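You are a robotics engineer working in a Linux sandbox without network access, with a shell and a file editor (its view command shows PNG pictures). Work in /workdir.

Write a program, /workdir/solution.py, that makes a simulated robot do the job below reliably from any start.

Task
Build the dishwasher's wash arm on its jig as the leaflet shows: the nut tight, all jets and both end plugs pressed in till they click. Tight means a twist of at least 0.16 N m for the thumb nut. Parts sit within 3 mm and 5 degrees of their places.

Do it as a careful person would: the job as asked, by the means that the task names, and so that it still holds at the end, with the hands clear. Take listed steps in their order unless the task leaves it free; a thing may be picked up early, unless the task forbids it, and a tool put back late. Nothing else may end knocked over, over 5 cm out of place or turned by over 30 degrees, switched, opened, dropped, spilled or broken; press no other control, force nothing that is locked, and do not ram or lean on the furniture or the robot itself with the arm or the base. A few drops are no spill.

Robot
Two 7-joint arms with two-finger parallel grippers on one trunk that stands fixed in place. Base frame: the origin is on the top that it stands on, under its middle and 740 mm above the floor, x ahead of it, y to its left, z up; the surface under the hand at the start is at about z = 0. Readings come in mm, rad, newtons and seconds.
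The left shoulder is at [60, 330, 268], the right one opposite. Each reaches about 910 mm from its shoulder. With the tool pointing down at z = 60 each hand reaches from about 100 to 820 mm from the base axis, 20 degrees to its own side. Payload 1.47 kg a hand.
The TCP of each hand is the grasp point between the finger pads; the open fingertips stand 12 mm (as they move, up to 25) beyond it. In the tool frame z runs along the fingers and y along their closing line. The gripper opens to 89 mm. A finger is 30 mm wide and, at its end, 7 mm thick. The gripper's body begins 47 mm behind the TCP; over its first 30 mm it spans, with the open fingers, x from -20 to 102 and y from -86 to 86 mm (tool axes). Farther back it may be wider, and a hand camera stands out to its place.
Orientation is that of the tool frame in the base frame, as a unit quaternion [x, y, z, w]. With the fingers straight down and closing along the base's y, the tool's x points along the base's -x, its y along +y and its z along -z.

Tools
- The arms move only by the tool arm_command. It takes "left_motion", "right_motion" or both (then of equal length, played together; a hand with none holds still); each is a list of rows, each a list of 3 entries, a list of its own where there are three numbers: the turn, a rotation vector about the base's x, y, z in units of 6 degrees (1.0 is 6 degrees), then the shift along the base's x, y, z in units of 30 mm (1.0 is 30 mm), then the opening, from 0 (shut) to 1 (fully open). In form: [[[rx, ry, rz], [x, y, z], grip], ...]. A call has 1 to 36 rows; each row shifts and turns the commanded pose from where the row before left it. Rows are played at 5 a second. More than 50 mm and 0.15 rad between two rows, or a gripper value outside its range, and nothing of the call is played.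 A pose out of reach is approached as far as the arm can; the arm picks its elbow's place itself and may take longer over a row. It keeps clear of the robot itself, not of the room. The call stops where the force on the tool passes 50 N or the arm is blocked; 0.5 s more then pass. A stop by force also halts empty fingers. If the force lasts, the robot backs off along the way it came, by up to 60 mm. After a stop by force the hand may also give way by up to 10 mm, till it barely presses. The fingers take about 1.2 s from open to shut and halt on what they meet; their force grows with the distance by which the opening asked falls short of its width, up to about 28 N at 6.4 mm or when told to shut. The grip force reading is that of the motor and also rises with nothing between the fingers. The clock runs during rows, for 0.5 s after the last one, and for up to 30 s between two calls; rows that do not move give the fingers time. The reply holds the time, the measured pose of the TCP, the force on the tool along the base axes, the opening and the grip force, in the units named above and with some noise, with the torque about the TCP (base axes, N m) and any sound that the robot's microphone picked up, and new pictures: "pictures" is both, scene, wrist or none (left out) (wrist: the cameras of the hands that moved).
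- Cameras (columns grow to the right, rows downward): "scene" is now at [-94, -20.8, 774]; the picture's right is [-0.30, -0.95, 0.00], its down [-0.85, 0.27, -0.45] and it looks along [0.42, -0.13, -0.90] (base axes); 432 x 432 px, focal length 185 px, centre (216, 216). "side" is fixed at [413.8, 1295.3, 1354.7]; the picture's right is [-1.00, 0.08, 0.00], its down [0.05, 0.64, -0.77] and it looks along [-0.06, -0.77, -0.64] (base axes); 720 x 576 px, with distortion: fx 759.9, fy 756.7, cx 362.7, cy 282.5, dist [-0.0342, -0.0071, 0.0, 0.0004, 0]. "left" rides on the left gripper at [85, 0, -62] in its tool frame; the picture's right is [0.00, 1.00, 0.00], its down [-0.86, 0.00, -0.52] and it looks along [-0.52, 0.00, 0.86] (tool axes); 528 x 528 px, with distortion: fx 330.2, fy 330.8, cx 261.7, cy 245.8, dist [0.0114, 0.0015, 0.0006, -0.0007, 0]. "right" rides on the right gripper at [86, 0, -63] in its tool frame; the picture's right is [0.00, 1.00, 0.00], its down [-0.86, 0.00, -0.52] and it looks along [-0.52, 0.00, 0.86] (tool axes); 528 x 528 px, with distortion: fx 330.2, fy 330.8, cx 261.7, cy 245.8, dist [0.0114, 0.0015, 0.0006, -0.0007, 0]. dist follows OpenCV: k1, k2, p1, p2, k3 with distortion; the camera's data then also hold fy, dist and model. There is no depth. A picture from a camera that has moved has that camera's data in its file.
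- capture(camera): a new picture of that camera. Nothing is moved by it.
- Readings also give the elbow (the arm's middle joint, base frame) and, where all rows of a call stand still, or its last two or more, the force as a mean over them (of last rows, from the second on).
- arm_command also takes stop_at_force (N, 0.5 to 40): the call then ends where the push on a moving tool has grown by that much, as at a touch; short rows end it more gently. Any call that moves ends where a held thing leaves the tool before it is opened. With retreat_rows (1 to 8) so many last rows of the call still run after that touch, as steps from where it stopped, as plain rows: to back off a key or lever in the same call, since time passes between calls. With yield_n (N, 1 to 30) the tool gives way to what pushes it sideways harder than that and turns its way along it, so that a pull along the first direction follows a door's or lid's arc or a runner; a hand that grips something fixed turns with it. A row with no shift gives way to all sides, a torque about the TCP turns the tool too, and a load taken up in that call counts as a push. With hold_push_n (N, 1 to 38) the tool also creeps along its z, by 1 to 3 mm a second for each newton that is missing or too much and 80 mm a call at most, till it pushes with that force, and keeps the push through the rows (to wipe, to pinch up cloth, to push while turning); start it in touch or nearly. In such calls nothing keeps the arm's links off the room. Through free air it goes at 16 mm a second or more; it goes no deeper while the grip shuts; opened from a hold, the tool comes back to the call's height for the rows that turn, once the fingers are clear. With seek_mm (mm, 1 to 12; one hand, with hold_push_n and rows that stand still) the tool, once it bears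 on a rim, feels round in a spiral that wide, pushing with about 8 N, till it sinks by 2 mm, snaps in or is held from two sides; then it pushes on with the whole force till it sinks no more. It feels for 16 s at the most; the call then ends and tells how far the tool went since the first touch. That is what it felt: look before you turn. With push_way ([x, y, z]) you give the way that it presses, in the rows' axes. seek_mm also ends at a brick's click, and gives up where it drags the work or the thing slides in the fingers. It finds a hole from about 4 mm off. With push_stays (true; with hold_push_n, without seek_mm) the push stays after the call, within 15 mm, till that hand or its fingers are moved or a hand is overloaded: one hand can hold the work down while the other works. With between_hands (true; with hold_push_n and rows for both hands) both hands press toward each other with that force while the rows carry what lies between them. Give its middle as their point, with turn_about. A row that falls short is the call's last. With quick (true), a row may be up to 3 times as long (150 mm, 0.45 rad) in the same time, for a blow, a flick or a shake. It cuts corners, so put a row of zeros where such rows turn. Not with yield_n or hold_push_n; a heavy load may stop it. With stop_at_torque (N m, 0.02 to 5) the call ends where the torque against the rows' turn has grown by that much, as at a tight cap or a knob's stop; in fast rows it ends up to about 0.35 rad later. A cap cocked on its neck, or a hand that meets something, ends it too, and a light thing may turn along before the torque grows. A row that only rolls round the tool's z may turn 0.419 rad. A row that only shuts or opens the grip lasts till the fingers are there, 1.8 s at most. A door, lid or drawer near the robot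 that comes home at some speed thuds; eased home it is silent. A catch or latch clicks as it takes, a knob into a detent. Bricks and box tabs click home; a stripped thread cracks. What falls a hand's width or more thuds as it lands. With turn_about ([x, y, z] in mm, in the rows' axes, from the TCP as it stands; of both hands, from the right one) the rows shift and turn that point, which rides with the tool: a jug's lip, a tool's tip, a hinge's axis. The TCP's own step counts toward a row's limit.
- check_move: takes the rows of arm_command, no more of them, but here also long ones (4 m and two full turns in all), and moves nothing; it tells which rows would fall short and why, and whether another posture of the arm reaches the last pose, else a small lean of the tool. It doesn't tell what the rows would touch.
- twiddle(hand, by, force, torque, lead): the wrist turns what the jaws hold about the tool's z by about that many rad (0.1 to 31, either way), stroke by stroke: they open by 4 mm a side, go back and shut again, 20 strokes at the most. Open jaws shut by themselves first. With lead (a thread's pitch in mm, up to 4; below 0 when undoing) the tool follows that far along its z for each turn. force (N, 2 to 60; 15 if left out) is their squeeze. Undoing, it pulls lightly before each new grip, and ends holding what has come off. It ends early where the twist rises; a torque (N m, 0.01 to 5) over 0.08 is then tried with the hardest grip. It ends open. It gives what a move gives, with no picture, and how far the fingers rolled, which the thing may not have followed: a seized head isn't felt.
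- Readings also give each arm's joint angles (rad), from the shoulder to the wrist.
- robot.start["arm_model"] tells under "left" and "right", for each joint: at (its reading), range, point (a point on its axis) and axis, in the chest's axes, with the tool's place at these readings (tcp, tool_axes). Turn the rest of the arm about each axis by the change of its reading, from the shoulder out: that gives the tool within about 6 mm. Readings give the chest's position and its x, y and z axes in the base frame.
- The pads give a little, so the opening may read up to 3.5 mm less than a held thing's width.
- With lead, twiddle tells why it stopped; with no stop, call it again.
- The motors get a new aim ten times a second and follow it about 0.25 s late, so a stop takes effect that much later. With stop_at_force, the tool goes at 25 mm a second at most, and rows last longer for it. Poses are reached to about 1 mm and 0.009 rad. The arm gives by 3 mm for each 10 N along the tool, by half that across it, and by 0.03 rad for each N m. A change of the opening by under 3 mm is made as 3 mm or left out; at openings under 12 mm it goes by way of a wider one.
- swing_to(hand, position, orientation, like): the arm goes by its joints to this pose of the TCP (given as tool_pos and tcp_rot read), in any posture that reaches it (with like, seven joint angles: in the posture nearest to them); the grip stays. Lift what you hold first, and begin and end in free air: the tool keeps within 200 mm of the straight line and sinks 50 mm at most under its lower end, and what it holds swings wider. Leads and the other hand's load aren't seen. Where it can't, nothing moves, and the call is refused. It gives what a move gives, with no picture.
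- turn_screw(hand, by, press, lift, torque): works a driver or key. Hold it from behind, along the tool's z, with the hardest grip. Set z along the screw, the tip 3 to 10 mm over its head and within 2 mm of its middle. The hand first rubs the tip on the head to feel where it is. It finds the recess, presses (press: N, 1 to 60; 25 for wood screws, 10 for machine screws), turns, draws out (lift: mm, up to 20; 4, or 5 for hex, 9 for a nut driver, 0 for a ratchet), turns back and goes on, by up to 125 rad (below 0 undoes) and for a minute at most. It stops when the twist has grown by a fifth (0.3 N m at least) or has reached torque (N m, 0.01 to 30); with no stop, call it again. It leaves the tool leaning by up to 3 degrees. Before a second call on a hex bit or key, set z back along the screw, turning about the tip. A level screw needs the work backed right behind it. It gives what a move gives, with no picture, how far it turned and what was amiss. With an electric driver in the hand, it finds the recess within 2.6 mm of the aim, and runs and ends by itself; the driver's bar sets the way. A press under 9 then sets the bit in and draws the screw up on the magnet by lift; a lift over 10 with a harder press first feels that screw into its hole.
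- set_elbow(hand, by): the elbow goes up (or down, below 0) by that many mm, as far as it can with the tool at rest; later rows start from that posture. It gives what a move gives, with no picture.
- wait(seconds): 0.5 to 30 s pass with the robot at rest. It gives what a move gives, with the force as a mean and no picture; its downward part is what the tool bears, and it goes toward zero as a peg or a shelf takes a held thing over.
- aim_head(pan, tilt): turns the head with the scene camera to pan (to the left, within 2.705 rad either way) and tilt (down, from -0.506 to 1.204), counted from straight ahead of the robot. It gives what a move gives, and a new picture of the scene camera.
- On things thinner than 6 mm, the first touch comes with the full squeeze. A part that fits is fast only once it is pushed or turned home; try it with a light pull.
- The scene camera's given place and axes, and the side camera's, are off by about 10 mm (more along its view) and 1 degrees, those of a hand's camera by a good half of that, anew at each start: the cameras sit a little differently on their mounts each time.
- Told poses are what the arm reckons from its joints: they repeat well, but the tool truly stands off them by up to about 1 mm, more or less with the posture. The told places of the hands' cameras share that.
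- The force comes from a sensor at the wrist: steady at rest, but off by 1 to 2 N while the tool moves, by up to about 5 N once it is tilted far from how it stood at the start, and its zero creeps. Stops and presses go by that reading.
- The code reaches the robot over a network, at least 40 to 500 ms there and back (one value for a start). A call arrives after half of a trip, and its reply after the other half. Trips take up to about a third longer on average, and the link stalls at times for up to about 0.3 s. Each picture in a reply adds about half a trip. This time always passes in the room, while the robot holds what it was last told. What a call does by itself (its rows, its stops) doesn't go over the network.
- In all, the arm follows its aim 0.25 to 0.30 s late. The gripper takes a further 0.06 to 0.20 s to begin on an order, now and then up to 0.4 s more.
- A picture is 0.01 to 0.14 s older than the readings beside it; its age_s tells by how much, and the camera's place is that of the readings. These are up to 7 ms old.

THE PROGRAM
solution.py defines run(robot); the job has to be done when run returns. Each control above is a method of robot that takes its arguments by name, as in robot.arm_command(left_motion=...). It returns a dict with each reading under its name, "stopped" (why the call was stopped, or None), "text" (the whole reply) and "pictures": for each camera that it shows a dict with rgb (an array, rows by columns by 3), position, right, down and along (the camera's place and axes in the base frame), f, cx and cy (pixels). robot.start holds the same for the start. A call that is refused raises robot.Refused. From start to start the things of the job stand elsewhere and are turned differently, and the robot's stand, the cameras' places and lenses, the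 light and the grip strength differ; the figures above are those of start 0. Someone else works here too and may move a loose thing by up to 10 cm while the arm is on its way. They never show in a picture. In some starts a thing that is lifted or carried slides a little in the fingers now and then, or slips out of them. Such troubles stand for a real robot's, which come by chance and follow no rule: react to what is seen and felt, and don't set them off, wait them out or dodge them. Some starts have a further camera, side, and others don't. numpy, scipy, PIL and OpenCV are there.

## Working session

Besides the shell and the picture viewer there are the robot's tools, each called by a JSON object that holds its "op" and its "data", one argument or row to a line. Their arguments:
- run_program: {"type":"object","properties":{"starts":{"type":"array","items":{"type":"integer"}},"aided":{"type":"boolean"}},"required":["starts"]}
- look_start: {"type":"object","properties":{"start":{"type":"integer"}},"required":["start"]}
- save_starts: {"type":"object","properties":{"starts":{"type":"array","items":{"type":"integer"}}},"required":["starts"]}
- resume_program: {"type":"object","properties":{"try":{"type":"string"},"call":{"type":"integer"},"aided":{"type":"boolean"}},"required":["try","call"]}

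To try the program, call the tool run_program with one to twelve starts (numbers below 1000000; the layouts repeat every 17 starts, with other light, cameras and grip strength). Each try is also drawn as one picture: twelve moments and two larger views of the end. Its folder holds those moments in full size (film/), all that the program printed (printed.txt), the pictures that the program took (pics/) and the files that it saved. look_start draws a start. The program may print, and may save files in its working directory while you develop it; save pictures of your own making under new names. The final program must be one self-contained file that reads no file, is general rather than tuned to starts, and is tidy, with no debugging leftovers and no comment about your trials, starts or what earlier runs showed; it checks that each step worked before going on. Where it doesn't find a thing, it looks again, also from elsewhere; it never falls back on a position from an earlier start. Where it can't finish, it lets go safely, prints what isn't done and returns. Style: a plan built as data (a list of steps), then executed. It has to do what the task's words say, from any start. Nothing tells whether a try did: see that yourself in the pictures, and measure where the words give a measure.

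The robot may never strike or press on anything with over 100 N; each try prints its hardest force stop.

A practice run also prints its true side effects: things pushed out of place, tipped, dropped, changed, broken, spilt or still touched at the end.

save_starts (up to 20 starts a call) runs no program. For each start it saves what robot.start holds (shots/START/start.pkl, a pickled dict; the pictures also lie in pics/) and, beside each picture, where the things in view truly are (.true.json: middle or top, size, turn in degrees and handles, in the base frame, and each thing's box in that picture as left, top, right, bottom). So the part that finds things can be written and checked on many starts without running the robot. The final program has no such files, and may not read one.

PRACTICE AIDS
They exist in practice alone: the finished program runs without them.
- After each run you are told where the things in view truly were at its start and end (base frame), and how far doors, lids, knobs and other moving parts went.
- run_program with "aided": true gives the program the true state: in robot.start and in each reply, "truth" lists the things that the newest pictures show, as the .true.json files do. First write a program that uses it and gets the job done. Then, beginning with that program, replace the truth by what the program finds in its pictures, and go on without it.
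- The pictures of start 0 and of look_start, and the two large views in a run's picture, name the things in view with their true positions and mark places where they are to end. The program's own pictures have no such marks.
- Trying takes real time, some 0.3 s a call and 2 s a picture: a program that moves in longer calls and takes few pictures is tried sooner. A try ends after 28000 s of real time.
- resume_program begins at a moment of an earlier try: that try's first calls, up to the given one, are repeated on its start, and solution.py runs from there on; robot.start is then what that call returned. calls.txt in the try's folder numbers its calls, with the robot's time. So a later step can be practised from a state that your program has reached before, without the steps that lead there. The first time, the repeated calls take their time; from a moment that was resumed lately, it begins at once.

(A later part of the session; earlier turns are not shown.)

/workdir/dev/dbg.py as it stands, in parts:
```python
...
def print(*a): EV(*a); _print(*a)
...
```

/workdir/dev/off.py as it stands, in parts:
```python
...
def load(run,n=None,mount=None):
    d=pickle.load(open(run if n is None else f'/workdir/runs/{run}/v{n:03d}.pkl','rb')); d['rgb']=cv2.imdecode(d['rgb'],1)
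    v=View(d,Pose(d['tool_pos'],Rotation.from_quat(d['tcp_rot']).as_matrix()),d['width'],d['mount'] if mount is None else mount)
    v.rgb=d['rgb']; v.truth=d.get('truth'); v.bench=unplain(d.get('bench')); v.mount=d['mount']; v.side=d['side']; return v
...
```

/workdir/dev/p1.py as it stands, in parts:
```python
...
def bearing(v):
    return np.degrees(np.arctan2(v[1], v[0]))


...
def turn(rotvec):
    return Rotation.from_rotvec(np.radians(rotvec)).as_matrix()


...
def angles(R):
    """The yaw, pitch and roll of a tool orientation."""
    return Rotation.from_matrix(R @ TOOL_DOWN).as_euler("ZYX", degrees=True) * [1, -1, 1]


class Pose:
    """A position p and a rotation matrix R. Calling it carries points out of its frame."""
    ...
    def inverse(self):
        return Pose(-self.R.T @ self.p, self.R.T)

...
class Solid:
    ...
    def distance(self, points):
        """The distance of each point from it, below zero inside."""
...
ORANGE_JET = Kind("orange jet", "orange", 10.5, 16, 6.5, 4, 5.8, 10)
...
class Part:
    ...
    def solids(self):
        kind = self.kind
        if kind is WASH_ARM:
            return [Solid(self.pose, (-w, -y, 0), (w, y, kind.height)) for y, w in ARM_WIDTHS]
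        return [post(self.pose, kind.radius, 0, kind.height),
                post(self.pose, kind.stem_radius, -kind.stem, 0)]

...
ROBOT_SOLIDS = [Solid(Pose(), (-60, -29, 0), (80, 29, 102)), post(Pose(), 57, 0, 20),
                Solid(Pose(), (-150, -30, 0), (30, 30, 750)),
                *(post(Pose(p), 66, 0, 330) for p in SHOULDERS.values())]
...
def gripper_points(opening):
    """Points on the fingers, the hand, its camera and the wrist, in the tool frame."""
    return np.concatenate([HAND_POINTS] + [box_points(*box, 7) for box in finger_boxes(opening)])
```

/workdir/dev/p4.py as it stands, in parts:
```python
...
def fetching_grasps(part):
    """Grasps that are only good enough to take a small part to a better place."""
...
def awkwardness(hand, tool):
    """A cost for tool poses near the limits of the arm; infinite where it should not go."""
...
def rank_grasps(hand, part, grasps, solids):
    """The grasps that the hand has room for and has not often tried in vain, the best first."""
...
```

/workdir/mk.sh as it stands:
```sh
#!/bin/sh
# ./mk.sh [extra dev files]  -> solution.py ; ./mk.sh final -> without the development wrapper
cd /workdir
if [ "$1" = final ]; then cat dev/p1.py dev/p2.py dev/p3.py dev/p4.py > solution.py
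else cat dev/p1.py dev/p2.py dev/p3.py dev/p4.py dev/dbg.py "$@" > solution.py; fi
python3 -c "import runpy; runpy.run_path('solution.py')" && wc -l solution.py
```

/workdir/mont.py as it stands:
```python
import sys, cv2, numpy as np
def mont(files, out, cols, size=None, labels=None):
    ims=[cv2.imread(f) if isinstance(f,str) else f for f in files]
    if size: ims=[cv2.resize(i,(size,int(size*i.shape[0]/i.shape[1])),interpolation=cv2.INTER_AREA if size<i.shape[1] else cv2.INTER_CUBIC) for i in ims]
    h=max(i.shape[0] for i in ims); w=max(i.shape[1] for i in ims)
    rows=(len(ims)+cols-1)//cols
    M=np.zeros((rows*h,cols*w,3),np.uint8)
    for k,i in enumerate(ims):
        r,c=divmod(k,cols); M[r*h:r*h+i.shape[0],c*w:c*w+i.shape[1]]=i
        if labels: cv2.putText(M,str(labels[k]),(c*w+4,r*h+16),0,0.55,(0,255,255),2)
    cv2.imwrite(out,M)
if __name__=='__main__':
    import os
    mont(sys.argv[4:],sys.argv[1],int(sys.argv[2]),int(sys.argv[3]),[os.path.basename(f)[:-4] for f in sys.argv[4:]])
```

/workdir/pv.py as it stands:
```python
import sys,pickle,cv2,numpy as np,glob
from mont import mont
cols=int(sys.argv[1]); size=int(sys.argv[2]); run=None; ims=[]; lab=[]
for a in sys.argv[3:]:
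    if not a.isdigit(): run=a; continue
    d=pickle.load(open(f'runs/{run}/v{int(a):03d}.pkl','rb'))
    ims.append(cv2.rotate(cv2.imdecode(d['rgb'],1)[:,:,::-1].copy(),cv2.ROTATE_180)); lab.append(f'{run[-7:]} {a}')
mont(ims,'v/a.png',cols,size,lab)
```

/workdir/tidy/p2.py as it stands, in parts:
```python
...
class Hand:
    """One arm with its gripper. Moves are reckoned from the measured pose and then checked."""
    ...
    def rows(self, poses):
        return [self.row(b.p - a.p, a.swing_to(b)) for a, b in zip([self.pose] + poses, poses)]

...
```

```bash
cd /workdir && python3 pv.py 2 528 029_start48 896 900 && cat > dev/t30.py <<'EOF'
exec(open('/workdir/dev/off.py').read())
v=load('029_start48',900); b=v.bench
part=[p for p in b.parts if p.kind is ORANGE_JET and p.state!='fitted'][0]; part.tried_grasps=[]
part.pose=Pose([393,-424.9,16],turn([180,0,0]))
print('jig',b.jig.p,bearing(b.jig.R[:,0]),'in jig',b.jig.inverse()(part.middle), 'tray',b.jig.inverse()(b.tray[0].hull).min(0),b.jig.inverse()(b.tray[0].hull).max(0))
for side in ('right','left'):
  h=Hand(None,side,{}); S=b.solids(part); R=[]
  for g in fetching_grasps(part):
    P=g.tool(gripper_points(g.opening)); d=[s.distance(P).min() for s in S]; k=int(np.argmin(d))
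    R.append((round(min(d),1),angles(g.tool.R).round(),awkwardness(h,g.tool),k,b.jig.inverse()(S[k].hull).mean(0).round(),g.tool.inverse()(P[S[k].distance(P).argmin()]).round(),round(g.opening)))
  for r in sorted(R,key=lambda r:-r[0])[:14]: print(*r)
  print(len(list(rank_grasps(h,part,fetching_grasps(part),S))))
print(len(ROBOT_SOLIDS),len(b.jig_solids))
EOF
python3 dev/t30.py
```

```text
jig [ 379.81 -249.94    0.  ] -0.1195217670842708 in jig [  13.56 -174.94   13.  ] tray [-105.03 -335.85    0.  ] [  75.43 -243.37   16.  ]
-2.2 [-45. -62.   0.] 58.05904987381774 5 [0. 0. 5.] [-9. 21. 25.] 28
-2.8 [-45. -62.   0.] 58.05904987381774 5 [0. 0. 5.] [-9. 25. 25.] 35
-2.9 [-45. -45.   0.] 55.86029732818713 26 [-1. -0. 51.] [ 15. -14.  -7.] 28
-3.0 [-30. -62.   0.] inf 5 [0. 0. 5.] [-9. 21. 25.] 28
-3.2 [-60. -45.   0.] 40.696005629287356 26 [-1. -0. 51.] [ 15. -17.  -7.] 35
-3.4 [150.  -0.   0.] 0 26 [-1. -0. 51.] [-17.  17. -31.] 35
-3.4 [-30.  -0.   0.] 49.01014645653004 26 [-1. -0. 51.] [ 17. -17. -31.] 35
-3.5 [-45. -45.   0.] 55.86029732818713 5 [0. 0. 5.] [-9. 24. 25.] 35
-3.8 [-60. -62.   0.] 45.919544458806854 18 [ -15. -290.    8.] [-58. -25. -78.] 35
-3.8 [-60. -62.   0.] 45.919544458806854 18 [ -15. -290.    8.] [-58. -25. -78.] 28
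-3.8 [-30. -45.   0.] inf 5 [0. 0. 5.] [-9. 21. 25.] 35
-3.9 [150.  20.   0.] 0 5 [0. 0. 5.] [  3. -24.  25.] 35
-3.9 [-30. -20.  -0.] inf 5 [0. 0. 5.] [-3. 24. 25.] 35
-4.1 [165.  20.   0.] 0 26 [-1. -0. 51.] [-15. -17. -13.] 35
0
-2.2 [-45. -62.   0.] inf 5 [0. 0. 5.] [-9. 21. 25.] 28
-2.8 [-45. -62.   0.] inf 5 [0. 0. 5.] [-9. 25. 25.] 35
-2.9 [-45. -45.   0.] inf 26 [-1. -0. 51.] [ 15. -14.  -7.] 28
-3.0 [-30. -62.   0.] inf 5 [0. 0. 5.] [-9. 21. 25.] 28
-3.2 [-60. -45.   0.] inf 26 [-1. -0. 51.] [ 15. -17.  -7.] 35
-3.4 [150.  -0.   0.] inf 26 [-1. -0. 51.] [-17.  17. -31.] 35
-3.4 [-30.  -0.   0.] inf 26 [-1. -0. 51.] [ 17. -17. -31.] 35
-3.5 [-45. -45.   0.] inf 5 [0. 0. 5.] [-9. 24. 25.] 35
-3.8 [-60. -62.   0.] inf 18 [ -15. -290.    8.] [-58. -25. -78.] 35
-3.8 [-60. -62.   0.] inf 18 [ -15. -290.    8.] [-58. -25. -78.] 28
-3.8 [-30. -45.   0.] inf 5 [0. 0. 5.] [-9. 21. 25.] 35
-3.9 [150.  20.   0.] inf 5 [0. 0. 5.] [  3. -24.  25.] 35
-3.9 [-30. -20.  -0.] inf 5 [0. 0. 5.] [-3. 24. 25.] 35
-4.1 [165.  20.   0.] inf 26 [-1. -0. 51.] [-15. -17. -13.] 35
0
5 9
```

View /workdir/v/a.png

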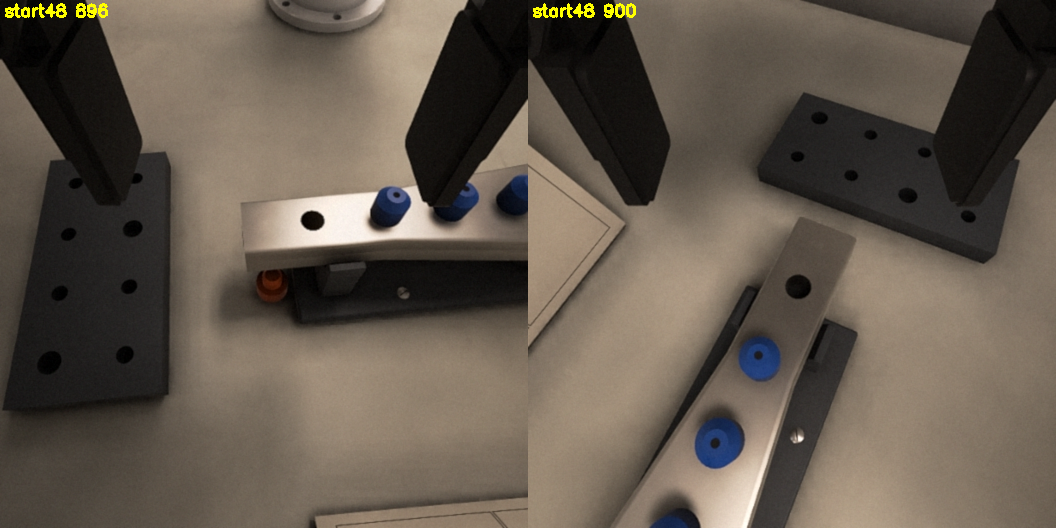

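```bash
cd /workdir && ./mk.sh final && python3 dev/lint.py && md5sum solution.py && cp solution.py final_v1.py && tail -12 solution.py
```

```text
2019 solution.py
unused ['__mul__', '__call__', 'run']
attrs []
long []
bd1c498e0085ec9f81d0e5704b5b7f5b  solution.py
      for y in (ARM_END, -ARM_END)),
]


def run(robot):
    job = Job(robot, [step.details[0] for step in PLAN if step.details])
    left_over = list(itertools.dropwhile(job.perform, PLAN))
    job.finish()
    if left_over:
        print("Not done: " + ", ".join(step.name for step in left_over))
    else:
        print("The wash arm is built.")
```

{"op": "run_program", "data": {
  "starts": [83,84,85,86,87,88,89,90,91,92,93,94]
}}

```text
start 83: the program ran to its end; ended at 812 s after 474 calls; force stops 0; side effects: none; picture: runs/030_start83/film.png
truly, at the start (base frame, mm): wash arm middle [293.0, -286.0, 12.0], turned -91.0 degrees; bearing ring middle [278.0, 25.0, 5.0], turned 158.0 degrees; bearing ring middle [183.0, -164.0, 5.0], turned 33.0 degrees; blue jet middle [299.0, -518.0, 19.0], turned -90.0 degrees; blue jet middle [343.0, -562.0, 19.0], turned -90.0 degrees; blue jet middle [387.0, -518.0, 19.0], turned -90.0 degrees; blue jet middle [387.0, -562.0, 19.0], turned -90.0 degrees; blue jet middle [431.0, -518.0, 19.0], turned -90.0 degrees; blue jet middle [299.0, -562.0, 19.0], turned -90.0 degrees; orange jet middle [343.0, -518.0, 19.0], turned -90.0 degrees; orange jet middle [431.0, -562.0, 19.0], turned -90.0 degrees; end plug middle [381.0, -75.0, 10.0], turned -94.0 degrees; end plug middle [481.0, 66.0, 10.0], turned -64.0 degrees; thumb nut middle [284.0, 118.0, 9.0], turned -151.0 degrees; wash arm leaflet middle [604.0, -187.0, 133.0], turned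 -91.0 degrees
truly, at the end (base frame, mm): wash arm middle [380.0, -249.0, 51.0], turned -90.0 degrees; bearing ring middle [380.0, -250.0, 68.0], turned 158.0 degrees; blue jet middle [380.0, -326.0, 66.0], turned -89.0 degrees; blue jet middle [380.0, -291.0, 66.0], turned -30.0 degrees; blue jet middle [380.0, -361.0, 66.0], turned -90.0 degrees; orange jet middle [380.0, -401.0, 66.0], turned -90.0 degrees; end plug middle [380.0, -55.0, 51.0], turned 180.0 degrees; end plug middle [381.0, -444.0, 51.0], turned 1.0 degrees; thumb nut middle [380.0, -250.0, 82.0], turned -118.0 degrees; spill ring middle [395.0, 409.0, 9.0], turned -90.0 degrees; pan support middle [395.0, 250.0, 31.0], turned -70.0 degrees; large burner cap middle [228.0, 430.0, 8.0], turned -90.0 degrees; small burner head middle [228.0, 340.0, 13.0], turned 75.0 degrees; wash arm leaflet middle [604.0, -187.0, 133.0], turned -91.0 degrees
wash arm: the wash arm slipped out
wash arm: the wash arm slipped out
thumb nut: the fingers missed the thumb nut
The wash arm is built.

start 84: the program ran to its end; ended at 684 s after 417 calls; force stops 0; side effects: none; picture: runs/030_start84/film.png
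truly, at the start (base frame, mm): wash arm middle [197.0, -238.0, 12.0], turned -86.0 degrees; bearing ring middle [186.0, 4.0, 5.0], turned 135.0 degrees; bearing ring middle [470.0, 119.0, 5.0], turned -171.0 degrees; blue jet middle [249.0, -468.0, 19.0], turned -90.0 degrees; blue jet middle [293.0, -512.0, 19.0], turned -90.0 degrees; blue jet middle [337.0, -468.0, 19.0], turned -90.0 degrees; blue jet middle [337.0, -512.0, 19.0], turned -90.0 degrees; blue jet middle [381.0, -468.0, 19.0], turned -90.0 degrees; blue jet middle [249.0, -512.0, 19.0], turned -90.0 degrees; orange jet middle [293.0, -468.0, 19.0], turned -90.0 degrees; orange jet middle [381.0, -512.0, 19.0], turned -90.0 degrees; end plug middle [423.0, 63.0, 10.0], turned -116.0 degrees; end plug middle [399.0, 126.0, 10.0], turned -40.0 degrees; thumb nut middle [238.0, 109.0, 9.0], turned 130.0 degrees; wash arm leaflet middle [533.0, -208.0, 133.0], turned -84.0 degrees; pan support middle [345.0, 300.0, 31.0], turned -70.0 degrees
truly, at the end (base frame, mm): wash arm middle [330.0, -199.0, 51.0], turned -90.0 degrees; bearing ring middle [330.0, -200.0, 68.0], turned -160.0 degrees; blue jet middle [330.0, -157.0, 66.0], turned 0.0 degrees; blue jet middle [330.0, -276.0, 66.0], turned -90.0 degrees; blue jet middle [330.0, -241.0, 66.0], turned -30.0 degrees; blue jet middle [330.0, -122.0, 66.0], turned -91.0 degrees; blue jet middle [330.0, -311.0, 66.0], turned -90.0 degrees; orange jet middle [330.0, -351.0, 66.0], turned -91.0 degrees; end plug middle [330.0, -5.0, 51.0], turned 180.0 degrees; end plug middle [330.0, -394.0, 51.0], turned 0.0 degrees; thumb nut middle [330.0, -200.0, 82.0], turned 132.0 degrees; pan support middle [345.0, 300.0, 31.0], turned -70.0 degrees; spill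 ring middle [345.0, 459.0, 9.0], turned -90.0 degrees; wash arm leaflet middle [533.0, -208.0, 133.0], turned -84.0 degrees; small burner head middle [178.0, 390.0, 13.0], turned 75.0 degrees; large burner cap middle [178.0, 480.0, 8.0], turned -90.0 degrees
The wash arm is built.

start 85: the program ran to its end; ended at 876 s after 441 calls; force stops 0; side effects: none; picture: runs/030_start85/film.png
truly, at the start (base frame, mm): wash arm middle [241.0, -221.0, 12.0], turned -88.0 degrees; bearing ring middle [242.0, 63.0, 5.0], turned 36.0 degrees; bearing ring middle [147.0, 42.0, 5.0], turned -150.0 degrees; blue jet middle [249.0, -468.0, 19.0], turned -90.0 degrees; blue jet middle [293.0, -512.0, 19.0], turned -90.0 degrees; blue jet middle [337.0, -468.0, 19.0], turned -90.0 degrees; blue jet middle [337.0, -512.0, 19.0], turned -90.0 degrees; blue jet middle [381.0, -468.0, 19.0], turned -90.0 degrees; blue jet middle [249.0, -512.0, 19.0], turned -90.0 degrees; orange jet middle [293.0, -468.0, 19.0], turned -90.0 degrees; orange jet middle [381.0, -512.0, 19.0], turned -90.0 degrees; end plug middle [447.0, 33.0, 10.0], turned -94.0 degrees; end plug middle [495.0, 150.0, 10.0], turned -85.0 degrees; thumb nut middle [434.0, -157.0, 9.0], turned -172.0 degrees; wash arm leaflet middle [582.0, -138.0, 133.0], turned -90.0 degrees
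truly, at the end (base frame, mm): wash arm middle [330.0, -199.0, 51.0], turned -90.0 degrees; bearing ring middle [330.0, -200.0, 35.0], turned 36.0 degrees; bearing ring middle [330.0, -199.0, 68.0], turned 150.0 degrees; blue jet middle [330.0, -157.0, 66.0], turned 0.0 degrees; blue jet middle [330.0, -276.0, 66.0], turned -106.0 degrees; blue jet middle [329.0, -87.0, 66.0], turned -180.0 degrees; blue jet middle [330.0, -241.0, 66.0], turned -30.0 degrees; blue jet middle [330.0, -122.0, 66.0], turned -90.0 degrees; blue jet middle [330.0, -311.0, 66.0], turned -90.0 degrees; orange jet middle [329.0, -47.0, 66.0], turned -89.0 degrees; orange jet middle [331.0, -351.0, 66.0], turned -90.0 degrees; end plug middle [331.0, -394.0, 51.0], turned 0.0 degrees; thumb nut middle [330.0, -200.0, 82.0], turned -168.0 degrees; pan support middle [345.0, 300.0, 31.0], turned -70.0 degrees; spill ring middle [345.0, 459.0, 9.0], turned -90.0 degrees; small burner head middle [178.0, 390.0, 13.0], turned 75.0 degrees
The wash arm is built.

start 86: the program ran to its end; ended at 871 s after 426 calls; force stops 0; side effects: none; picture: runs/030_start86/film.png
truly, at the start (base frame, mm): wash arm middle [214.0, -205.0, 12.0], turned -74.0 degrees; bearing ring middle [288.0, 26.0, 5.0], turned -147.0 degrees; bearing ring middle [105.0, 27.0, 5.0], turned -138.0 degrees; blue jet middle [299.0, -468.0, 19.0], turned -90.0 degrees; blue jet middle [343.0, -512.0, 19.0], turned -90.0 degrees; blue jet middle [387.0, -468.0, 19.0], turned -90.0 degrees; blue jet middle [387.0, -512.0, 19.0], turned -90.0 degrees; blue jet middle [431.0, -468.0, 19.0], turned -90.0 degrees; blue jet middle [299.0, -512.0, 19.0], turned -90.0 degrees; orange jet middle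 [343.0, -468.0, 19.0], turned -90.0 degrees; orange jet middle [431.0, -512.0, 19.0], turned -90.0 degrees; end plug middle [439.0, 21.0, 10.0], turned -114.0 degrees; end plug middle [470.0, 100.0, 10.0], turned -95.0 degrees; thumb nut middle [463.0, -62.0, 9.0], turned 79.0 degrees; wash arm leaflet middle [614.0, -91.0, 133.0], turned -87.0 degrees
truly, at the end (base frame, mm): wash arm middle [380.0, -199.0, 51.0], turned -90.0 degrees; bearing ring middle [380.0, -200.0, 35.0], turned -147.0 degrees; bearing ring middle [380.0, -199.0, 68.0], turned 132.0 degrees; blue jet middle [381.0, -157.0, 66.0], turned 180.0 degrees; blue jet middle [380.0, -276.0, 66.0], turned -91.0 degrees; blue jet middle [381.0, -87.0, 66.0], turned -180.0 degrees; blue jet middle [380.0, -241.0, 66.0], turned -30.0 degrees; blue jet middle [381.0, -122.0, 66.0], turned -90.0 degrees; blue jet middle [380.0, -311.0, 66.0], turned -90.0 degrees; orange jet middle [381.0, -47.0, 66.0], turned -91.0 degrees; orange jet middle [380.0, -351.0, 66.0], turned -90.0 degrees; end plug middle [381.0, -5.0, 51.0], turned 180.0 degrees; end plug middle [380.0, -395.0, 51.0], turned 0.0 degrees; thumb nut middle [380.0, -200.0, 82.0], turned 142.0 degrees; pan support middle [395.0, 300.0, 31.0], turned -70.0 degrees; spill ring middle [395.0, 459.0, 9.0], turned -90.0 degrees
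The wash arm is built.

start 87: the program ran to its end; ended at 691 s after 420 calls; force stops 0; side effects: none; picture: runs/030_start87/film.png
truly, at the start (base frame, mm): wash arm middle [206.0, -242.0, 12.0], turned 85.0 degrees; bearing ring middle [394.0, 52.0, 5.0], turned 98.0 degrees; bearing ring middle [214.0, 38.0, 5.0], turned -173.0 degrees; blue jet middle [299.0, -518.0, 19.0], turned -90.0 degrees; blue jet middle [343.0, -562.0, 19.0], turned -90.0 degrees; blue jet middle [387.0, -518.0, 19.0], turned -90.0 degrees; blue jet middle [387.0, -562.0, 19.0], turned -90.0 degrees; blue jet middle [431.0, -518.0, 19.0], turned -90.0 degrees; blue jet middle [299.0, -562.0, 19.0], turned -90.0 degrees; orange jet middle [343.0, -518.0, 19.0], turned -90.0 degrees; orange jet middle [431.0, -562.0, 19.0], turned -90.0 degrees; end plug middle [535.0, -31.0, 10.0], turned -146.0 degrees; end plug middle [445.0, 15.0, 10.0], turned -99.0 degrees; thumb nut middle [292.0, -71.0, 9.0], turned -148.0 degrees; wash arm leaflet middle [586.0, -311.0, 133.0], turned -92.0 degrees; pan support middle [395.0, 250.0, 31.0], turned -70.0 degrees
truly, at the end (base frame, mm): wash arm middle [380.0, -249.0, 51.0], turned 90.0 degrees; bearing ring middle [380.0, -250.0, 35.0], turned 98.0 degrees; bearing ring middle [380.0, -249.0, 68.0], turned -172.0 degrees; blue jet middle [380.0, -207.0, 66.0], turned 0.0 degrees; blue jet middle [380.0, -326.0, 66.0], turned -90.0 degrees; blue jet middle [379.0, -137.0, 66.0], turned -180.0 degrees; blue jet middle [380.0, -291.0, 66.0], turned -30.0 degrees; blue jet middle [380.0, -361.0, 66.0], turned -89.0 degrees; orange jet middle [379.0, -97.0, 66.0], turned -90.0 degrees; orange jet middle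 [380.0, -401.0, 66.0], turned -90.0 degrees; end plug middle [379.0, -55.0, 51.0], turned -180.0 degrees; end plug middle [380.0, -445.0, 51.0], turned 0.0 degrees; thumb nut middle [380.0, -250.0, 82.0], turned -178.0 degrees; wash arm leaflet middle [586.0, -311.0, 133.0], turned -92.0 degrees; spill ring middle [395.0, 409.0, 9.0], turned -90.0 degrees; pan support middle [395.0, 250.0, 31.0], turned -70.0 degrees
wash arm: the wash arm is not where it was
The wash arm is built.

start 88: the program ran to its end; ended at 768 s after 430 calls; force stops 0; side effects: none; picture: runs/030_start88/film.png
truly, at the start (base frame, mm): wash arm middle [185.0, -208.0, 12.0], turned -92.0 degrees; bearing ring middle [384.0, -34.0, 5.0], turned -64.0 degrees; bearing ring middle [195.0, 75.0, 5.0], turned -50.0 degrees; blue jet middle [249.0, -468.0, 19.0], turned -90.0 degrees; blue jet middle [293.0, -512.0, 19.0], turned -90.0 degrees; blue jet middle [337.0, -468.0, 19.0], turned -90.0 degrees; blue jet middle [337.0, -512.0, 19.0], turned -90.0 degrees; blue jet middle [381.0, -468.0, 19.0], turned -90.0 degrees; blue jet middle [249.0, -512.0, 19.0], turned -90.0 degrees; orange jet middle [293.0, -468.0, 19.0], turned -90.0 degrees; orange jet middle [381.0, -512.0, 19.0], turned -90.0 degrees; end plug middle [273.0, -52.0, 10.0], turned -88.0 degrees; end plug middle [346.0, 171.0, 10.0], turned -48.0 degrees; thumb nut middle [481.0, 129.0, 9.0], turned -20.0 degrees; wash arm leaflet middle [545.0, -186.0, 133.0], turned -87.0 degrees; pan support middle [345.0, 300.0, 31.0], turned -70.0 degrees
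truly, at the end (base frame, mm): wash arm middle [330.0, -199.0, 51.0], turned -90.0 degrees; bearing ring middle [330.0, -200.0, 35.0], turned -20.0 degrees; bearing ring middle [330.0, -200.0, 68.0], turned -51.0 degrees; blue jet middle [330.0, -157.0, 66.0], turned 0.0 degrees; blue jet middle [330.0, -276.0, 66.0], turned -90.0 degrees; blue jet middle [330.0, -87.0, 66.0], turned 180.0 degrees; blue jet middle [330.0, -241.0, 66.0], turned -30.0 degrees; blue jet middle [330.0, -122.0, 66.0], turned -90.0 degrees; blue jet middle [330.0, -311.0, 66.0], turned -89.0 degrees; orange jet middle [330.0, -47.0, 66.0], turned -89.0 degrees; orange jet middle [330.0, -351.0, 66.0], turned -90.0 degrees; end plug middle [330.0, -5.0, 51.0], turned 180.0 degrees; end plug middle [330.0, -395.0, 51.0], turned 0.0 degrees; thumb nut middle [330.0, -200.0, 82.0], turned 1.0 degrees; pan support middle [345.0, 300.0, 31.0], turned -70.0 degrees; spill ring middle [345.0, 459.0, 9.0], turned -90.0 degrees
The wash arm is built.

start 89: the program ran to its end; ended at 931 s after 564 calls; force stops 0; side effects: none; picture: runs/030_start89/film.png
truly, at the start (base frame, mm): wash arm middle [227.0, -214.0, 12.0], turned -93.0 degrees; bearing ring middle [132.0, -15.0, 5.0], turned 121.0 degrees; bearing ring middle [325.0, 42.0, 5.0], turned 10.0 degrees; blue jet middle [249.0, -468.0, 19.0], turned -90.0 degrees; blue jet middle [293.0, -512.0, 19.0], turned -90.0 degrees; blue jet middle [337.0, -468.0, 19.0], turned -90.0 degrees; blue jet middle [337.0, -512.0, 19.0], turned -90.0 degrees; blue jet middle [381.0, -468.0, 19.0], turned -90.0 degrees; blue jet middle [249.0, -512.0, 19.0], turned -90.0 degrees; orange jet middle [293.0, -468.0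, 19.0], turned -90.0 degrees; orange jet middle [381.0, -512.0, 19.0], turned -90.0 degrees; end plug middle [473.0, 90.0, 10.0], turned -85.0 degrees; end plug middle [402.0, 176.0, 10.0], turned -103.0 degrees; thumb nut middle [425.0, -139.0, 9.0], turned -126.0 degrees; wash arm leaflet middle [571.0, -198.0, 133.0], turned -92.0 degrees
truly, at the end (base frame, mm): wash arm middle [330.0, -199.0, 51.0], turned -90.0 degrees; bearing ring middle [330.0, -200.0, 68.0], turned -179.0 degrees; bearing ring middle [330.0, -200.0, 35.0], turned 11.0 degrees; blue jet middle [330.0, -157.0, 66.0], turned 47.0 degrees; blue jet middle [330.0, -276.0, 66.0], turned -89.0 degrees; blue jet middle [329.0, -87.0, 66.0], turned 180.0 degrees; blue jet middle [330.0, -241.0, 66.0], turned -30.0 degrees; blue jet middle [330.0, -122.0, 66.0], turned -90.0 degrees; blue jet middle [331.0, -311.0, 66.0], turned -89.0 degrees; orange jet middle [329.0, -47.0, 66.0], turned -90.0 degrees; orange jet middle [331.0, -351.0, 66.0], turned -90.0 degrees; end plug middle [329.0, -5.0, 51.0], turned -180.0 degrees; end plug middle [331.0, -394.0, 51.0], turned 0.0 degrees; thumb nut middle [330.0, -200.0, 82.0], turned -64.0 degrees; pan support middle [345.0, 300.0, 31.0], turned -70.0 degrees; spill ring middle [345.0, 459.0, 9.0], turned -90.0 degrees
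wash arm: the wash arm slipped out
blue jet at 42 mm: the blue jet slipped out
The wash arm is built.

start 90: the program ran to its end; ended at 653 s after 396 calls; force stops 0; side effects: none; picture: runs/030_start90/film.png
truly, at the start (base frame, mm): wash arm middle [251.0, -231.0, 12.0], turned -79.0 degrees; bearing ring middle [336.0, 19.0, 5.0], turned -25.0 degrees; bearing ring middle [191.0, 56.0, 5.0], turned -73.0 degrees; blue jet middle [299.0, -468.0, 19.0], turned -90.0 degrees; blue jet middle [343.0, -512.0, 19.0], turned -90.0 degrees; blue jet middle [387.0, -468.0, 19.0], turned -90.0 degrees; blue jet middle [387.0, -512.0, 19.0], turned -90.0 degrees; blue jet middle [431.0, -468.0, 19.0], turned -90.0 degrees; blue jet middle [299.0, -512.0, 19.0], turned -90.0 degrees; orange jet middle [343.0, -468.0, 19.0], turned -90.0 degrees; orange jet middle [431.0, -512.0, 19.0], turned -90.0 degrees; end plug middle [452.0, 64.0, 10.0], turned -134.0 degrees; end plug middle [456.0, 130.0, 10.0], turned -55.0 degrees; thumb nut middle [323.0, 85.0, 9.0], turned 98.0 degrees
truly, at the end (base frame, mm): wash arm middle [380.0, -199.0, 51.0], turned -90.0 degrees; bearing ring middle [380.0, -200.0, 35.0], turned -24.0 degrees; bearing ring middle [380.0, -200.0, 68.0], turned -73.0 degrees; blue jet middle [380.0, -157.0, 66.0], turned 0.0 degrees; blue jet middle [380.0, -276.0, 66.0], turned -90.0 degrees; blue jet middle [380.0, -87.0, 66.0], turned 180.0 degrees; blue jet middle [380.0, -241.0, 66.0], turned -30.0 degrees; blue jet middle [380.0, -122.0, 66.0], turned -90.0 degrees; blue jet middle [380.0, -311.0, 66.0], turned -113.0 degrees; orange jet middle [379.0, -47.0, 66.0], turned -90.0 degrees; orange jet middle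 [380.0, -351.0, 66.0], turned -90.0 degrees; end plug middle [379.0, -5.0, 51.0], turned -180.0 degrees; end plug middle [380.0, -395.0, 51.0], turned 0.0 degrees; thumb nut middle [380.0, -200.0, 82.0], turned 101.0 degrees; pan support middle [395.0, 300.0, 31.0], turned -70.0 degrees; spill ring middle [395.0, 459.0, 9.0], turned -90.0 degrees
The wash arm is built.

start 91: the program ran to its end; ended at 881 s after 454 calls; force stops 0; side effects: none; picture: runs/030_start91/film.png
truly, at the start (base frame, mm): wash arm middle [284.0, -246.0, 12.0], turned -94.0 degrees; bearing ring middle [236.0, 88.0, 5.0], turned 103.0 degrees; bearing ring middle [181.0, -190.0, 5.0], turned -8.0 degrees; blue jet middle [299.0, -518.0, 19.0], turned -90.0 degrees; blue jet middle [343.0, -562.0, 19.0], turned -90.0 degrees; blue jet middle [387.0, -518.0, 19.0], turned -90.0 degrees; blue jet middle [387.0, -562.0, 19.0], turned -90.0 degrees; blue jet middle [431.0, -518.0, 19.0], turned -90.0 degrees; blue jet middle [299.0, -562.0, 19.0], turned -90.0 degrees; orange jet middle [343.0, -518.0, 19.0], turned -90.0 degrees; orange jet middle [431.0, -562.0, 19.0], turned -90.0 degrees; end plug middle [391.0, -53.0, 10.0], turned -105.0 degrees; end plug middle [473.0, -39.0, 10.0], turned -79.0 degrees; thumb nut middle [464.0, -180.0, 9.0], turned 62.0 degrees; wash arm leaflet middle [616.0, -276.0, 133.0], turned -87.0 degrees; pan support middle [395.0, 250.0, 31.0], turned -70.0 degrees
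truly, at the end (base frame, mm): wash arm middle [380.0, -249.0, 51.0], turned -90.0 degrees; bearing ring middle [380.0, -249.0, 68.0], turned 80.0 degrees; bearing ring middle [380.0, -250.0, 35.0], turned -20.0 degrees; blue jet middle [380.0, -361.0, 66.0], turned -76.0 degrees; blue jet middle [380.0, -291.0, 66.0], turned -90.0 degrees; blue jet middle [380.0, -137.0, 66.0], turned 180.0 degrees; blue jet middle [380.0, -207.0, 66.0], turned -29.0 degrees; blue jet middle [380.0, -172.0, 66.0], turned -89.0 degrees; blue jet middle [380.0, -326.0, 66.0], turned -45.0 degrees; orange jet middle [379.0, -97.0, 66.0], turned -89.0 degrees; orange jet middle [380.0, -401.0, 66.0], turned -90.0 degrees; end plug middle [381.0, -444.0, 51.0], turned 0.0 degrees; end plug middle [379.0, -55.0, 51.0], turned 180.0 degrees; thumb nut middle [380.0, -250.0, 82.0], turned 70.0 degrees; spill ring middle [395.0, 409.0, 9.0], turned -90.0 degrees; pan support middle [395.0, 250.0, 31.0], turned -70.0 degrees
blue jet at 42 mm: the blue jet slipped out
blue jet at -77 mm: the blue jet slipped out
The wash arm is built.

start 92: the program ran to its end; ended at 768 s after 448 calls; force stops 0; side effects: none; picture: runs/030_start92/film.png
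truly, at the start (base frame, mm): wash arm middle [237.0, -280.0, 12.0], turned -75.0 degrees; bearing ring middle [225.0, 87.0, 5.0], turned 124.0 degrees; bearing ring middle [355.0, 31.0, 5.0], turned -166.0 degrees; blue jet middle [299.0, -518.0, 19.0], turned -90.0 degrees; blue jet middle [343.0, -562.0, 19.0], turned -90.0 degrees; blue jet middle [387.0, -518.0, 19.0], turned -90.0 degrees; blue jet middle [387.0, -562.0, 19.0], turned -90.0 degrees; blue jet middle [431.0, -518.0, 19.0], turned -90.0 degrees; blue jet middle [299.0, -562.0, 19.0], turned -90.0 degrees; orange jet middle [343.0, -518.0, 19.0], turned -90.0 degrees; orange jet middle [431.0, -562.0, 19.0], turned -90.0 degrees; end plug middle [396.0, -62.0, 10.0], turned -151.0 degrees; end plug middle [435.0, -1.0, 10.0], turned -91.0 degrees; thumb nut middle [266.0, 8.0, 9.0], turned 150.0 degrees; wash arm leaflet middle [585.0, -182.0, 133.0], turned -92.0 degrees; pan support middle [395.0, 250.0, 31.0], turned -70.0 degrees
truly, at the end (base frame, mm): wash arm middle [380.0, -250.0, 51.0], turned -90.0 degrees; bearing ring middle [380.0, -250.0, 68.0], turned 125.0 degrees; blue jet middle [380.0, -327.0, 66.0], turned -89.0 degrees; blue jet middle [380.0, -292.0, 66.0], turned -29.0 degrees; blue jet middle [381.0, -362.0, 66.0], turned -89.0 degrees; orange jet middle [381.0, -402.0, 66.0], turned -89.0 degrees; end plug middle [381.0, -444.0, 51.0], turned 0.0 degrees; thumb nut middle [380.0, -250.0, 82.0], turned 160.0 degrees; spill ring middle [395.0, 409.0, 9.0], turned -90.0 degrees; pan support middle [395.0, 250.0, 31.0], turned -70.0 degrees; large burner cap middle [228.0, 430.0, 8.0], turned -90.0 degrees; small burner head middle [228.0, 340.0, 13.0], turned 75.0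 degrees; wash arm leaflet middle [585.0, -182.0, 133.0], turned -92.0 degrees
The wash arm is built.

start 93: the program ran to its end; ended at 678 s after 405 calls; force stops 0; side effects: none; picture: runs/030_start93/film.png
truly, at the start (base frame, mm): wash arm middle [232.0, -283.0, 12.0], turned -103.0 degrees; bearing ring middle [336.0, 124.0, 5.0], turned 146.0 degrees; bearing ring middle [106.0, -50.0, 5.0], turned 63.0 degrees; blue jet middle [299.0, -518.0, 19.0], turned -90.0 degrees; blue jet middle [343.0, -562.0, 19.0], turned -90.0 degrees; blue jet middle [387.0, -518.0, 19.0], turned -90.0 degrees; blue jet middle [387.0, -562.0, 19.0], turned -90.0 degrees; blue jet middle [431.0, -518.0, 19.0], turned -90.0 degrees; blue jet middle [299.0, -562.0, 19.0], turned -90.0 degrees; orange jet middle [343.0, -518.0, 19.0], turned -90.0 degrees; orange jet middle [431.0, -562.0, 19.0], turned -90.0 degrees; end plug middle [443.0, 28.0, 10.0], turned -96.0 degrees; end plug middle [552.0, 94.0, 10.0], turned -79.0 degrees; thumb nut middle [453.0, -120.0, 9.0], turned 103.0 degrees; wash arm leaflet middle [608.0, -297.0, 133.0], turned -87.0 degrees
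truly, at the end (base frame, mm): wash arm middle [379.0, -249.0, 51.0], turned -90.0 degrees; bearing ring middle [380.0, -250.0, 68.0], turned 146.0 degrees; bearing ring middle [380.0, -250.0, 35.0], turned 51.0 degrees; blue jet middle [380.0, -207.0, 66.0], turned -1.0 degrees; blue jet middle [379.0, -326.0, 66.0], turned -90.0 degrees; blue jet middle [380.0, -137.0, 66.0], turned 180.0 degrees; blue jet middle [379.0, -291.0, 66.0], turned -31.0 degrees; blue jet middle [380.0, -172.0, 66.0], turned -90.0 degrees; blue jet middle [379.0, -361.0, 66.0], turned -90.0 degrees; orange jet middle [380.0, -97.0, 66.0], turned -90.0 degrees; orange jet middle [379.0, -401.0, 66.0], turned -90.0 degrees; end plug middle [380.0, -55.0, 51.0], turned 179.0 degrees; end plug middle [379.0, -444.0, 51.0], turned 0.0 degrees; thumb nut middle [380.0, -250.0, 82.0], turned -175.0 degrees; spill ring middle [395.0, 409.0, 9.0], turned -90.0 degrees; wash arm leaflet middle [608.0, -297.0, 133.0], turned -87.0 degrees
The wash arm is built.

start 94: the program ran to its end; ended at 847 s after 512 calls; force stops 0; side effects: none; picture: runs/030_start94/film.png
truly, at the start (base frame, mm): wash arm middle [268.0, -238.0, 12.0], turned -81.0 degrees; bearing ring middle [416.0, 47.0, 5.0], turned -102.0 degrees; bearing ring middle [240.0, 2.0, 5.0], turned 35.0 degrees; blue jet middle [299.0, -468.0, 19.0], turned -90.0 degrees; blue jet middle [343.0, -512.0, 19.0], turned -90.0 degrees; blue jet middle [387.0, -468.0, 19.0], turned -90.0 degrees; blue jet middle [387.0, -512.0, 19.0], turned -90.0 degrees; blue jet middle [431.0, -468.0, 19.0], turned -90.0 degrees; blue jet middle [299.0, -512.0, 19.0], turned -90.0 degrees; orange jet middle [343.0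, -468.0, 19.0], turned -90.0 degrees; orange jet middle [431.0, -512.0, 19.0], turned -90.0 degrees; end plug middle [400.0, -20.0, 10.0], turned -104.0 degrees; end plug middle [420.0, 160.0, 10.0], turned -25.0 degrees; thumb nut middle [649.0, 71.0, 9.0], turned -114.0 degrees; wash arm leaflet middle [581.0, -251.0, 133.0], turned -92.0 degrees; pan support middle [395.0, 300.0, 31.0], turned -70.0 degrees
truly, at the end (base frame, mm): wash arm middle [380.0, -199.0, 51.0], turned -90.0 degrees; bearing ring middle [380.0, -200.0, 68.0], turned -92.0 degrees; bearing ring middle [380.0, -200.0, 35.0], turned 22.0 degrees; blue jet middle [380.0, -276.0, 66.0], turned -89.0 degrees; blue jet middle [381.0, -311.0, 66.0], turned -90.0 degrees; orange jet middle [379.0, -47.0, 66.0], turned -90.0 degrees; orange jet middle [381.0, -351.0, 66.0], turned -107.0 degrees; end plug middle [379.0, -5.0, 51.0], turned -180.0 degrees; end plug middle [381.0, -395.0, 51.0], turned 0.0 degrees; thumb nut middle [380.0, -200.0, 82.0], turned -67.0 degrees; pan support middle [395.0, 300.0, 31.0], turned -70.0 degrees; spill ring middle [395.0, 459.0, 9.0], turned -90.0 degrees; small burner head middle [228.0, 390.0, 13.0], turned 75.0 degrees; wash arm leaflet middle [581.0, -251.0, 133.0], turned -92.0 degrees; large burner cap middle [228.0, 480.0, 8.0], turned -90.0 degrees
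blue jet at 42 mm: the blue jet slipped out
The wash arm is built.
```

```bash
cd /workdir; ls runs/030_start83 runs/030_start83/film; ls runs/030_start83/pics | tail -5; head -c 1500 runs/030_start83/calls.txt; grep -n -i 'twiddle' runs/030_start83/calls.txt | cut -c1-400; grep -c -i snap runs/030_start*/calls.txt
```

```text
runs/030_start83:
calls.txt
film
film.png
pics
printed.txt
solution.py

runs/030_start83/film:
00_0s.png
01_25s.png
02_58s.png
03_93s.png
04_120s.png
05_149s.png
06_187s.png
07_234s.png
08_392s.png
09_556s.png
10_688s.png
11_812s.png
450_right.png
474_right.json
474_right.png
500_right.json
500_right.png
1 1.1 s arm_command
2 3.0 s arm_command
3 3.2 s check_move
4 6.9 s arm_command
5 7.1 s check_move
6 9.2 s arm_command
7 9.4 s capture
8 9.7 s check_move
9 12.1 s arm_command
10 12.2 s capture
11 12.5 s check_move
12 14.9 s arm_command
13 15.0 s capture
14 15.3 s check_move
15 17.9 s arm_command
16 18.0 s capture
17 18.6 s check_move
18 21.4 s arm_command
19 21.5 s capture
20 21.9 s check_move
21 25.2 s arm_command
22 25.4 s capture
23 25.7 s check_move
24 27.4 s arm_command
25 29.9 s arm_command
26 31.2 s swing_to
27 31.4 s capture
28 31.7 s check_move
29 34.8 s arm_command
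30 35.0 s capture
31 35.3 s check_move
32 40.6 s arm_command
33 41.9 s swing_to
34 42.2 s capture
35 50.9 s check_move
36 51.1 s check_move
37 51.3 s check_move
38 57.6 s arm_command
39 59.2 s swing_to
40 59.4 s capture
41 61.1 s arm_command
42 63.4 s arm_command
43 65.3 s arm_command
44 66.7 s arm_command
45 67.0 s check_move
46 69.7 s arm_command
47 72.5 s arm_command
48 74.2 s arm_command
49 75.5 s arm_command
50 76.0 s check_move
51 76.2 s check_move
52 76.4 s check_move
53 81.3 s arm_command
54 82.8 s swing_to
55 83.0 s capture
56 84.5 s arm_command
57 85.6 s arm_command
58 86.8 s arm_command
59 89.3 s arm_command
60 91.2 s arm_command
61 92.5 s arm_command
62 92.8 s check_move
63 95.7 s arm_command
64 96.8 s arm_command
65 97.9 s arm_command
66 99.1 s arm_command
67 100.2 s arm_command
68 101.3 s arm_command
69 106.7 s arm_command
70 108.4 s arm_command
71 109.7 s arm_command
72 110.8 s arm_command
7188:188 327.1 s twiddle
189:189 392.2 s twiddle
190:190 427.4 s twiddle
runs/030_start83/calls.txt:0
runs/030_start84/calls.txt:0
runs/030_start85/calls.txt:0
runs/030_start86/calls.txt:0
runs/030_start87/calls.txt:0
runs/030_start88/calls.txt:0
runs/030_start89/calls.txt:0
runs/030_start90/calls.txt:0
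runs/030_start91/calls.txt:0
runs/030_start92/calls.txt:0
runs/030_start93/calls.txt:0
runs/030_start94/calls.txt:0
```

View /workdir/runs/030_start83/film.png

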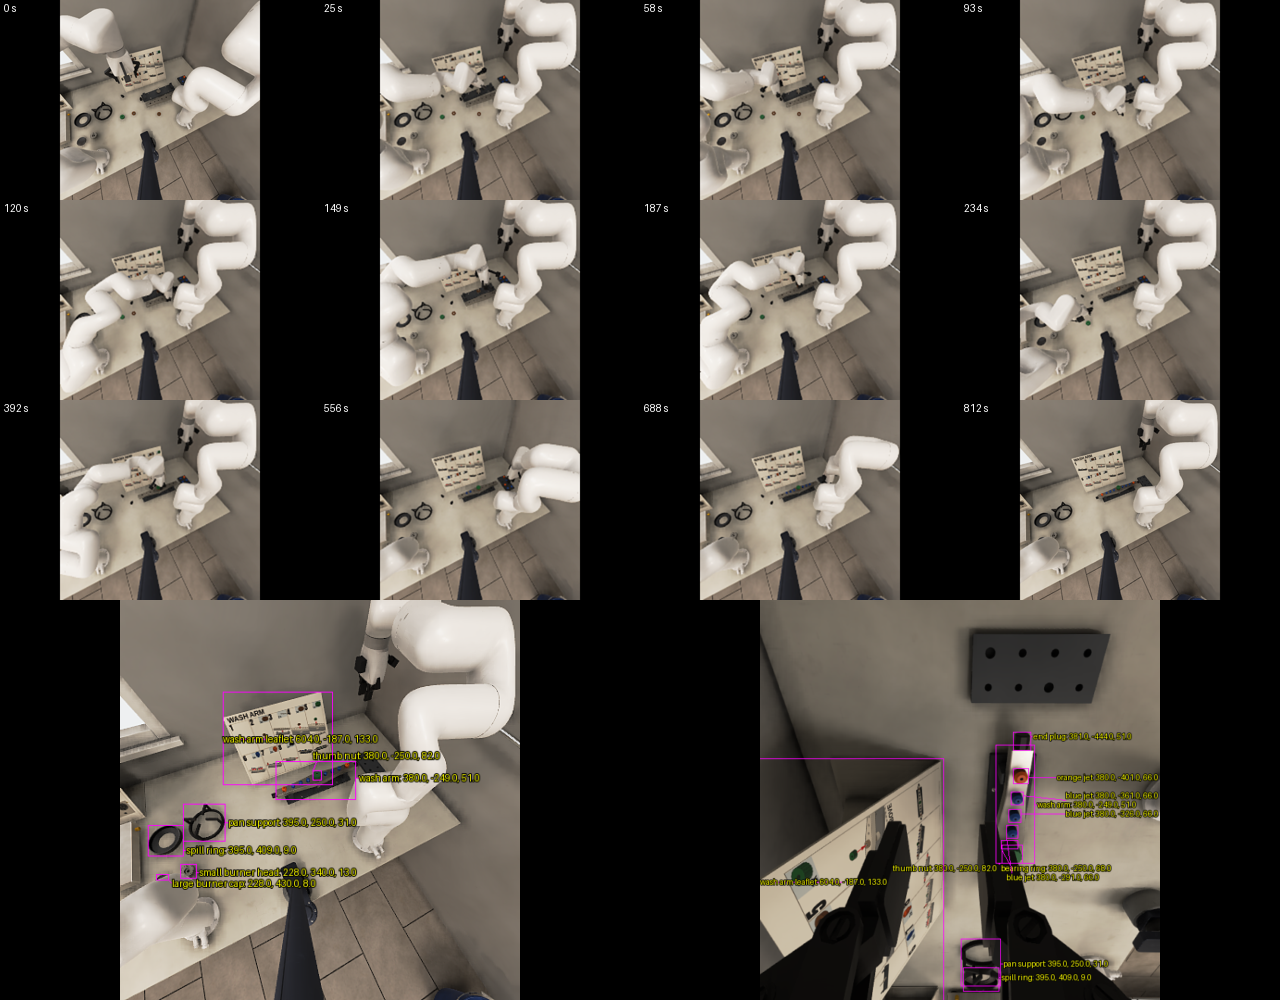

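```bash
cd /workdir && cat > dev/lastpics.py <<'EOF'
import sys,glob,cv2,numpy as np
run=sys.argv[1]; rows=[]
for s in sys.argv[2:]:
    d=f'runs/{run}_start{s}'
    pics=sorted(glob.glob(d+'/pics/*_right.png'))[-3:]
    ims=[cv2.resize(cv2.imread(p),(400,400),interpolation=cv2.INTER_AREA) for p in pics]
    f=sorted(glob.glob(d+'/film/*.png'))[-1]; im=cv2.imread(f); h,w=im.shape[:2]
    ims.append(cv2.resize(im[int(.28*h):int(.62*h),int(.35*w):int(.35*w)+int(.34*h)],(400,400),interpolation=cv2.INTER_CUBIC))
    for im,p in zip(ims,pics+[f]): cv2.putText(im,f'{s} '+p.split('/')[-1],(4,14),0,0.5,(0,255,255),1)
    rows.append(np.hstack(ims))
cv2.imwrite('v/a.png',np.vstack(rows))
EOF
python3 dev/lastpics.py 030 83 92 94; python3 -c "
import cv2;print(cv2.imread('runs/030_start83/film/11_812s.png').shape)"
```

```text
(400, 640, 3)
```

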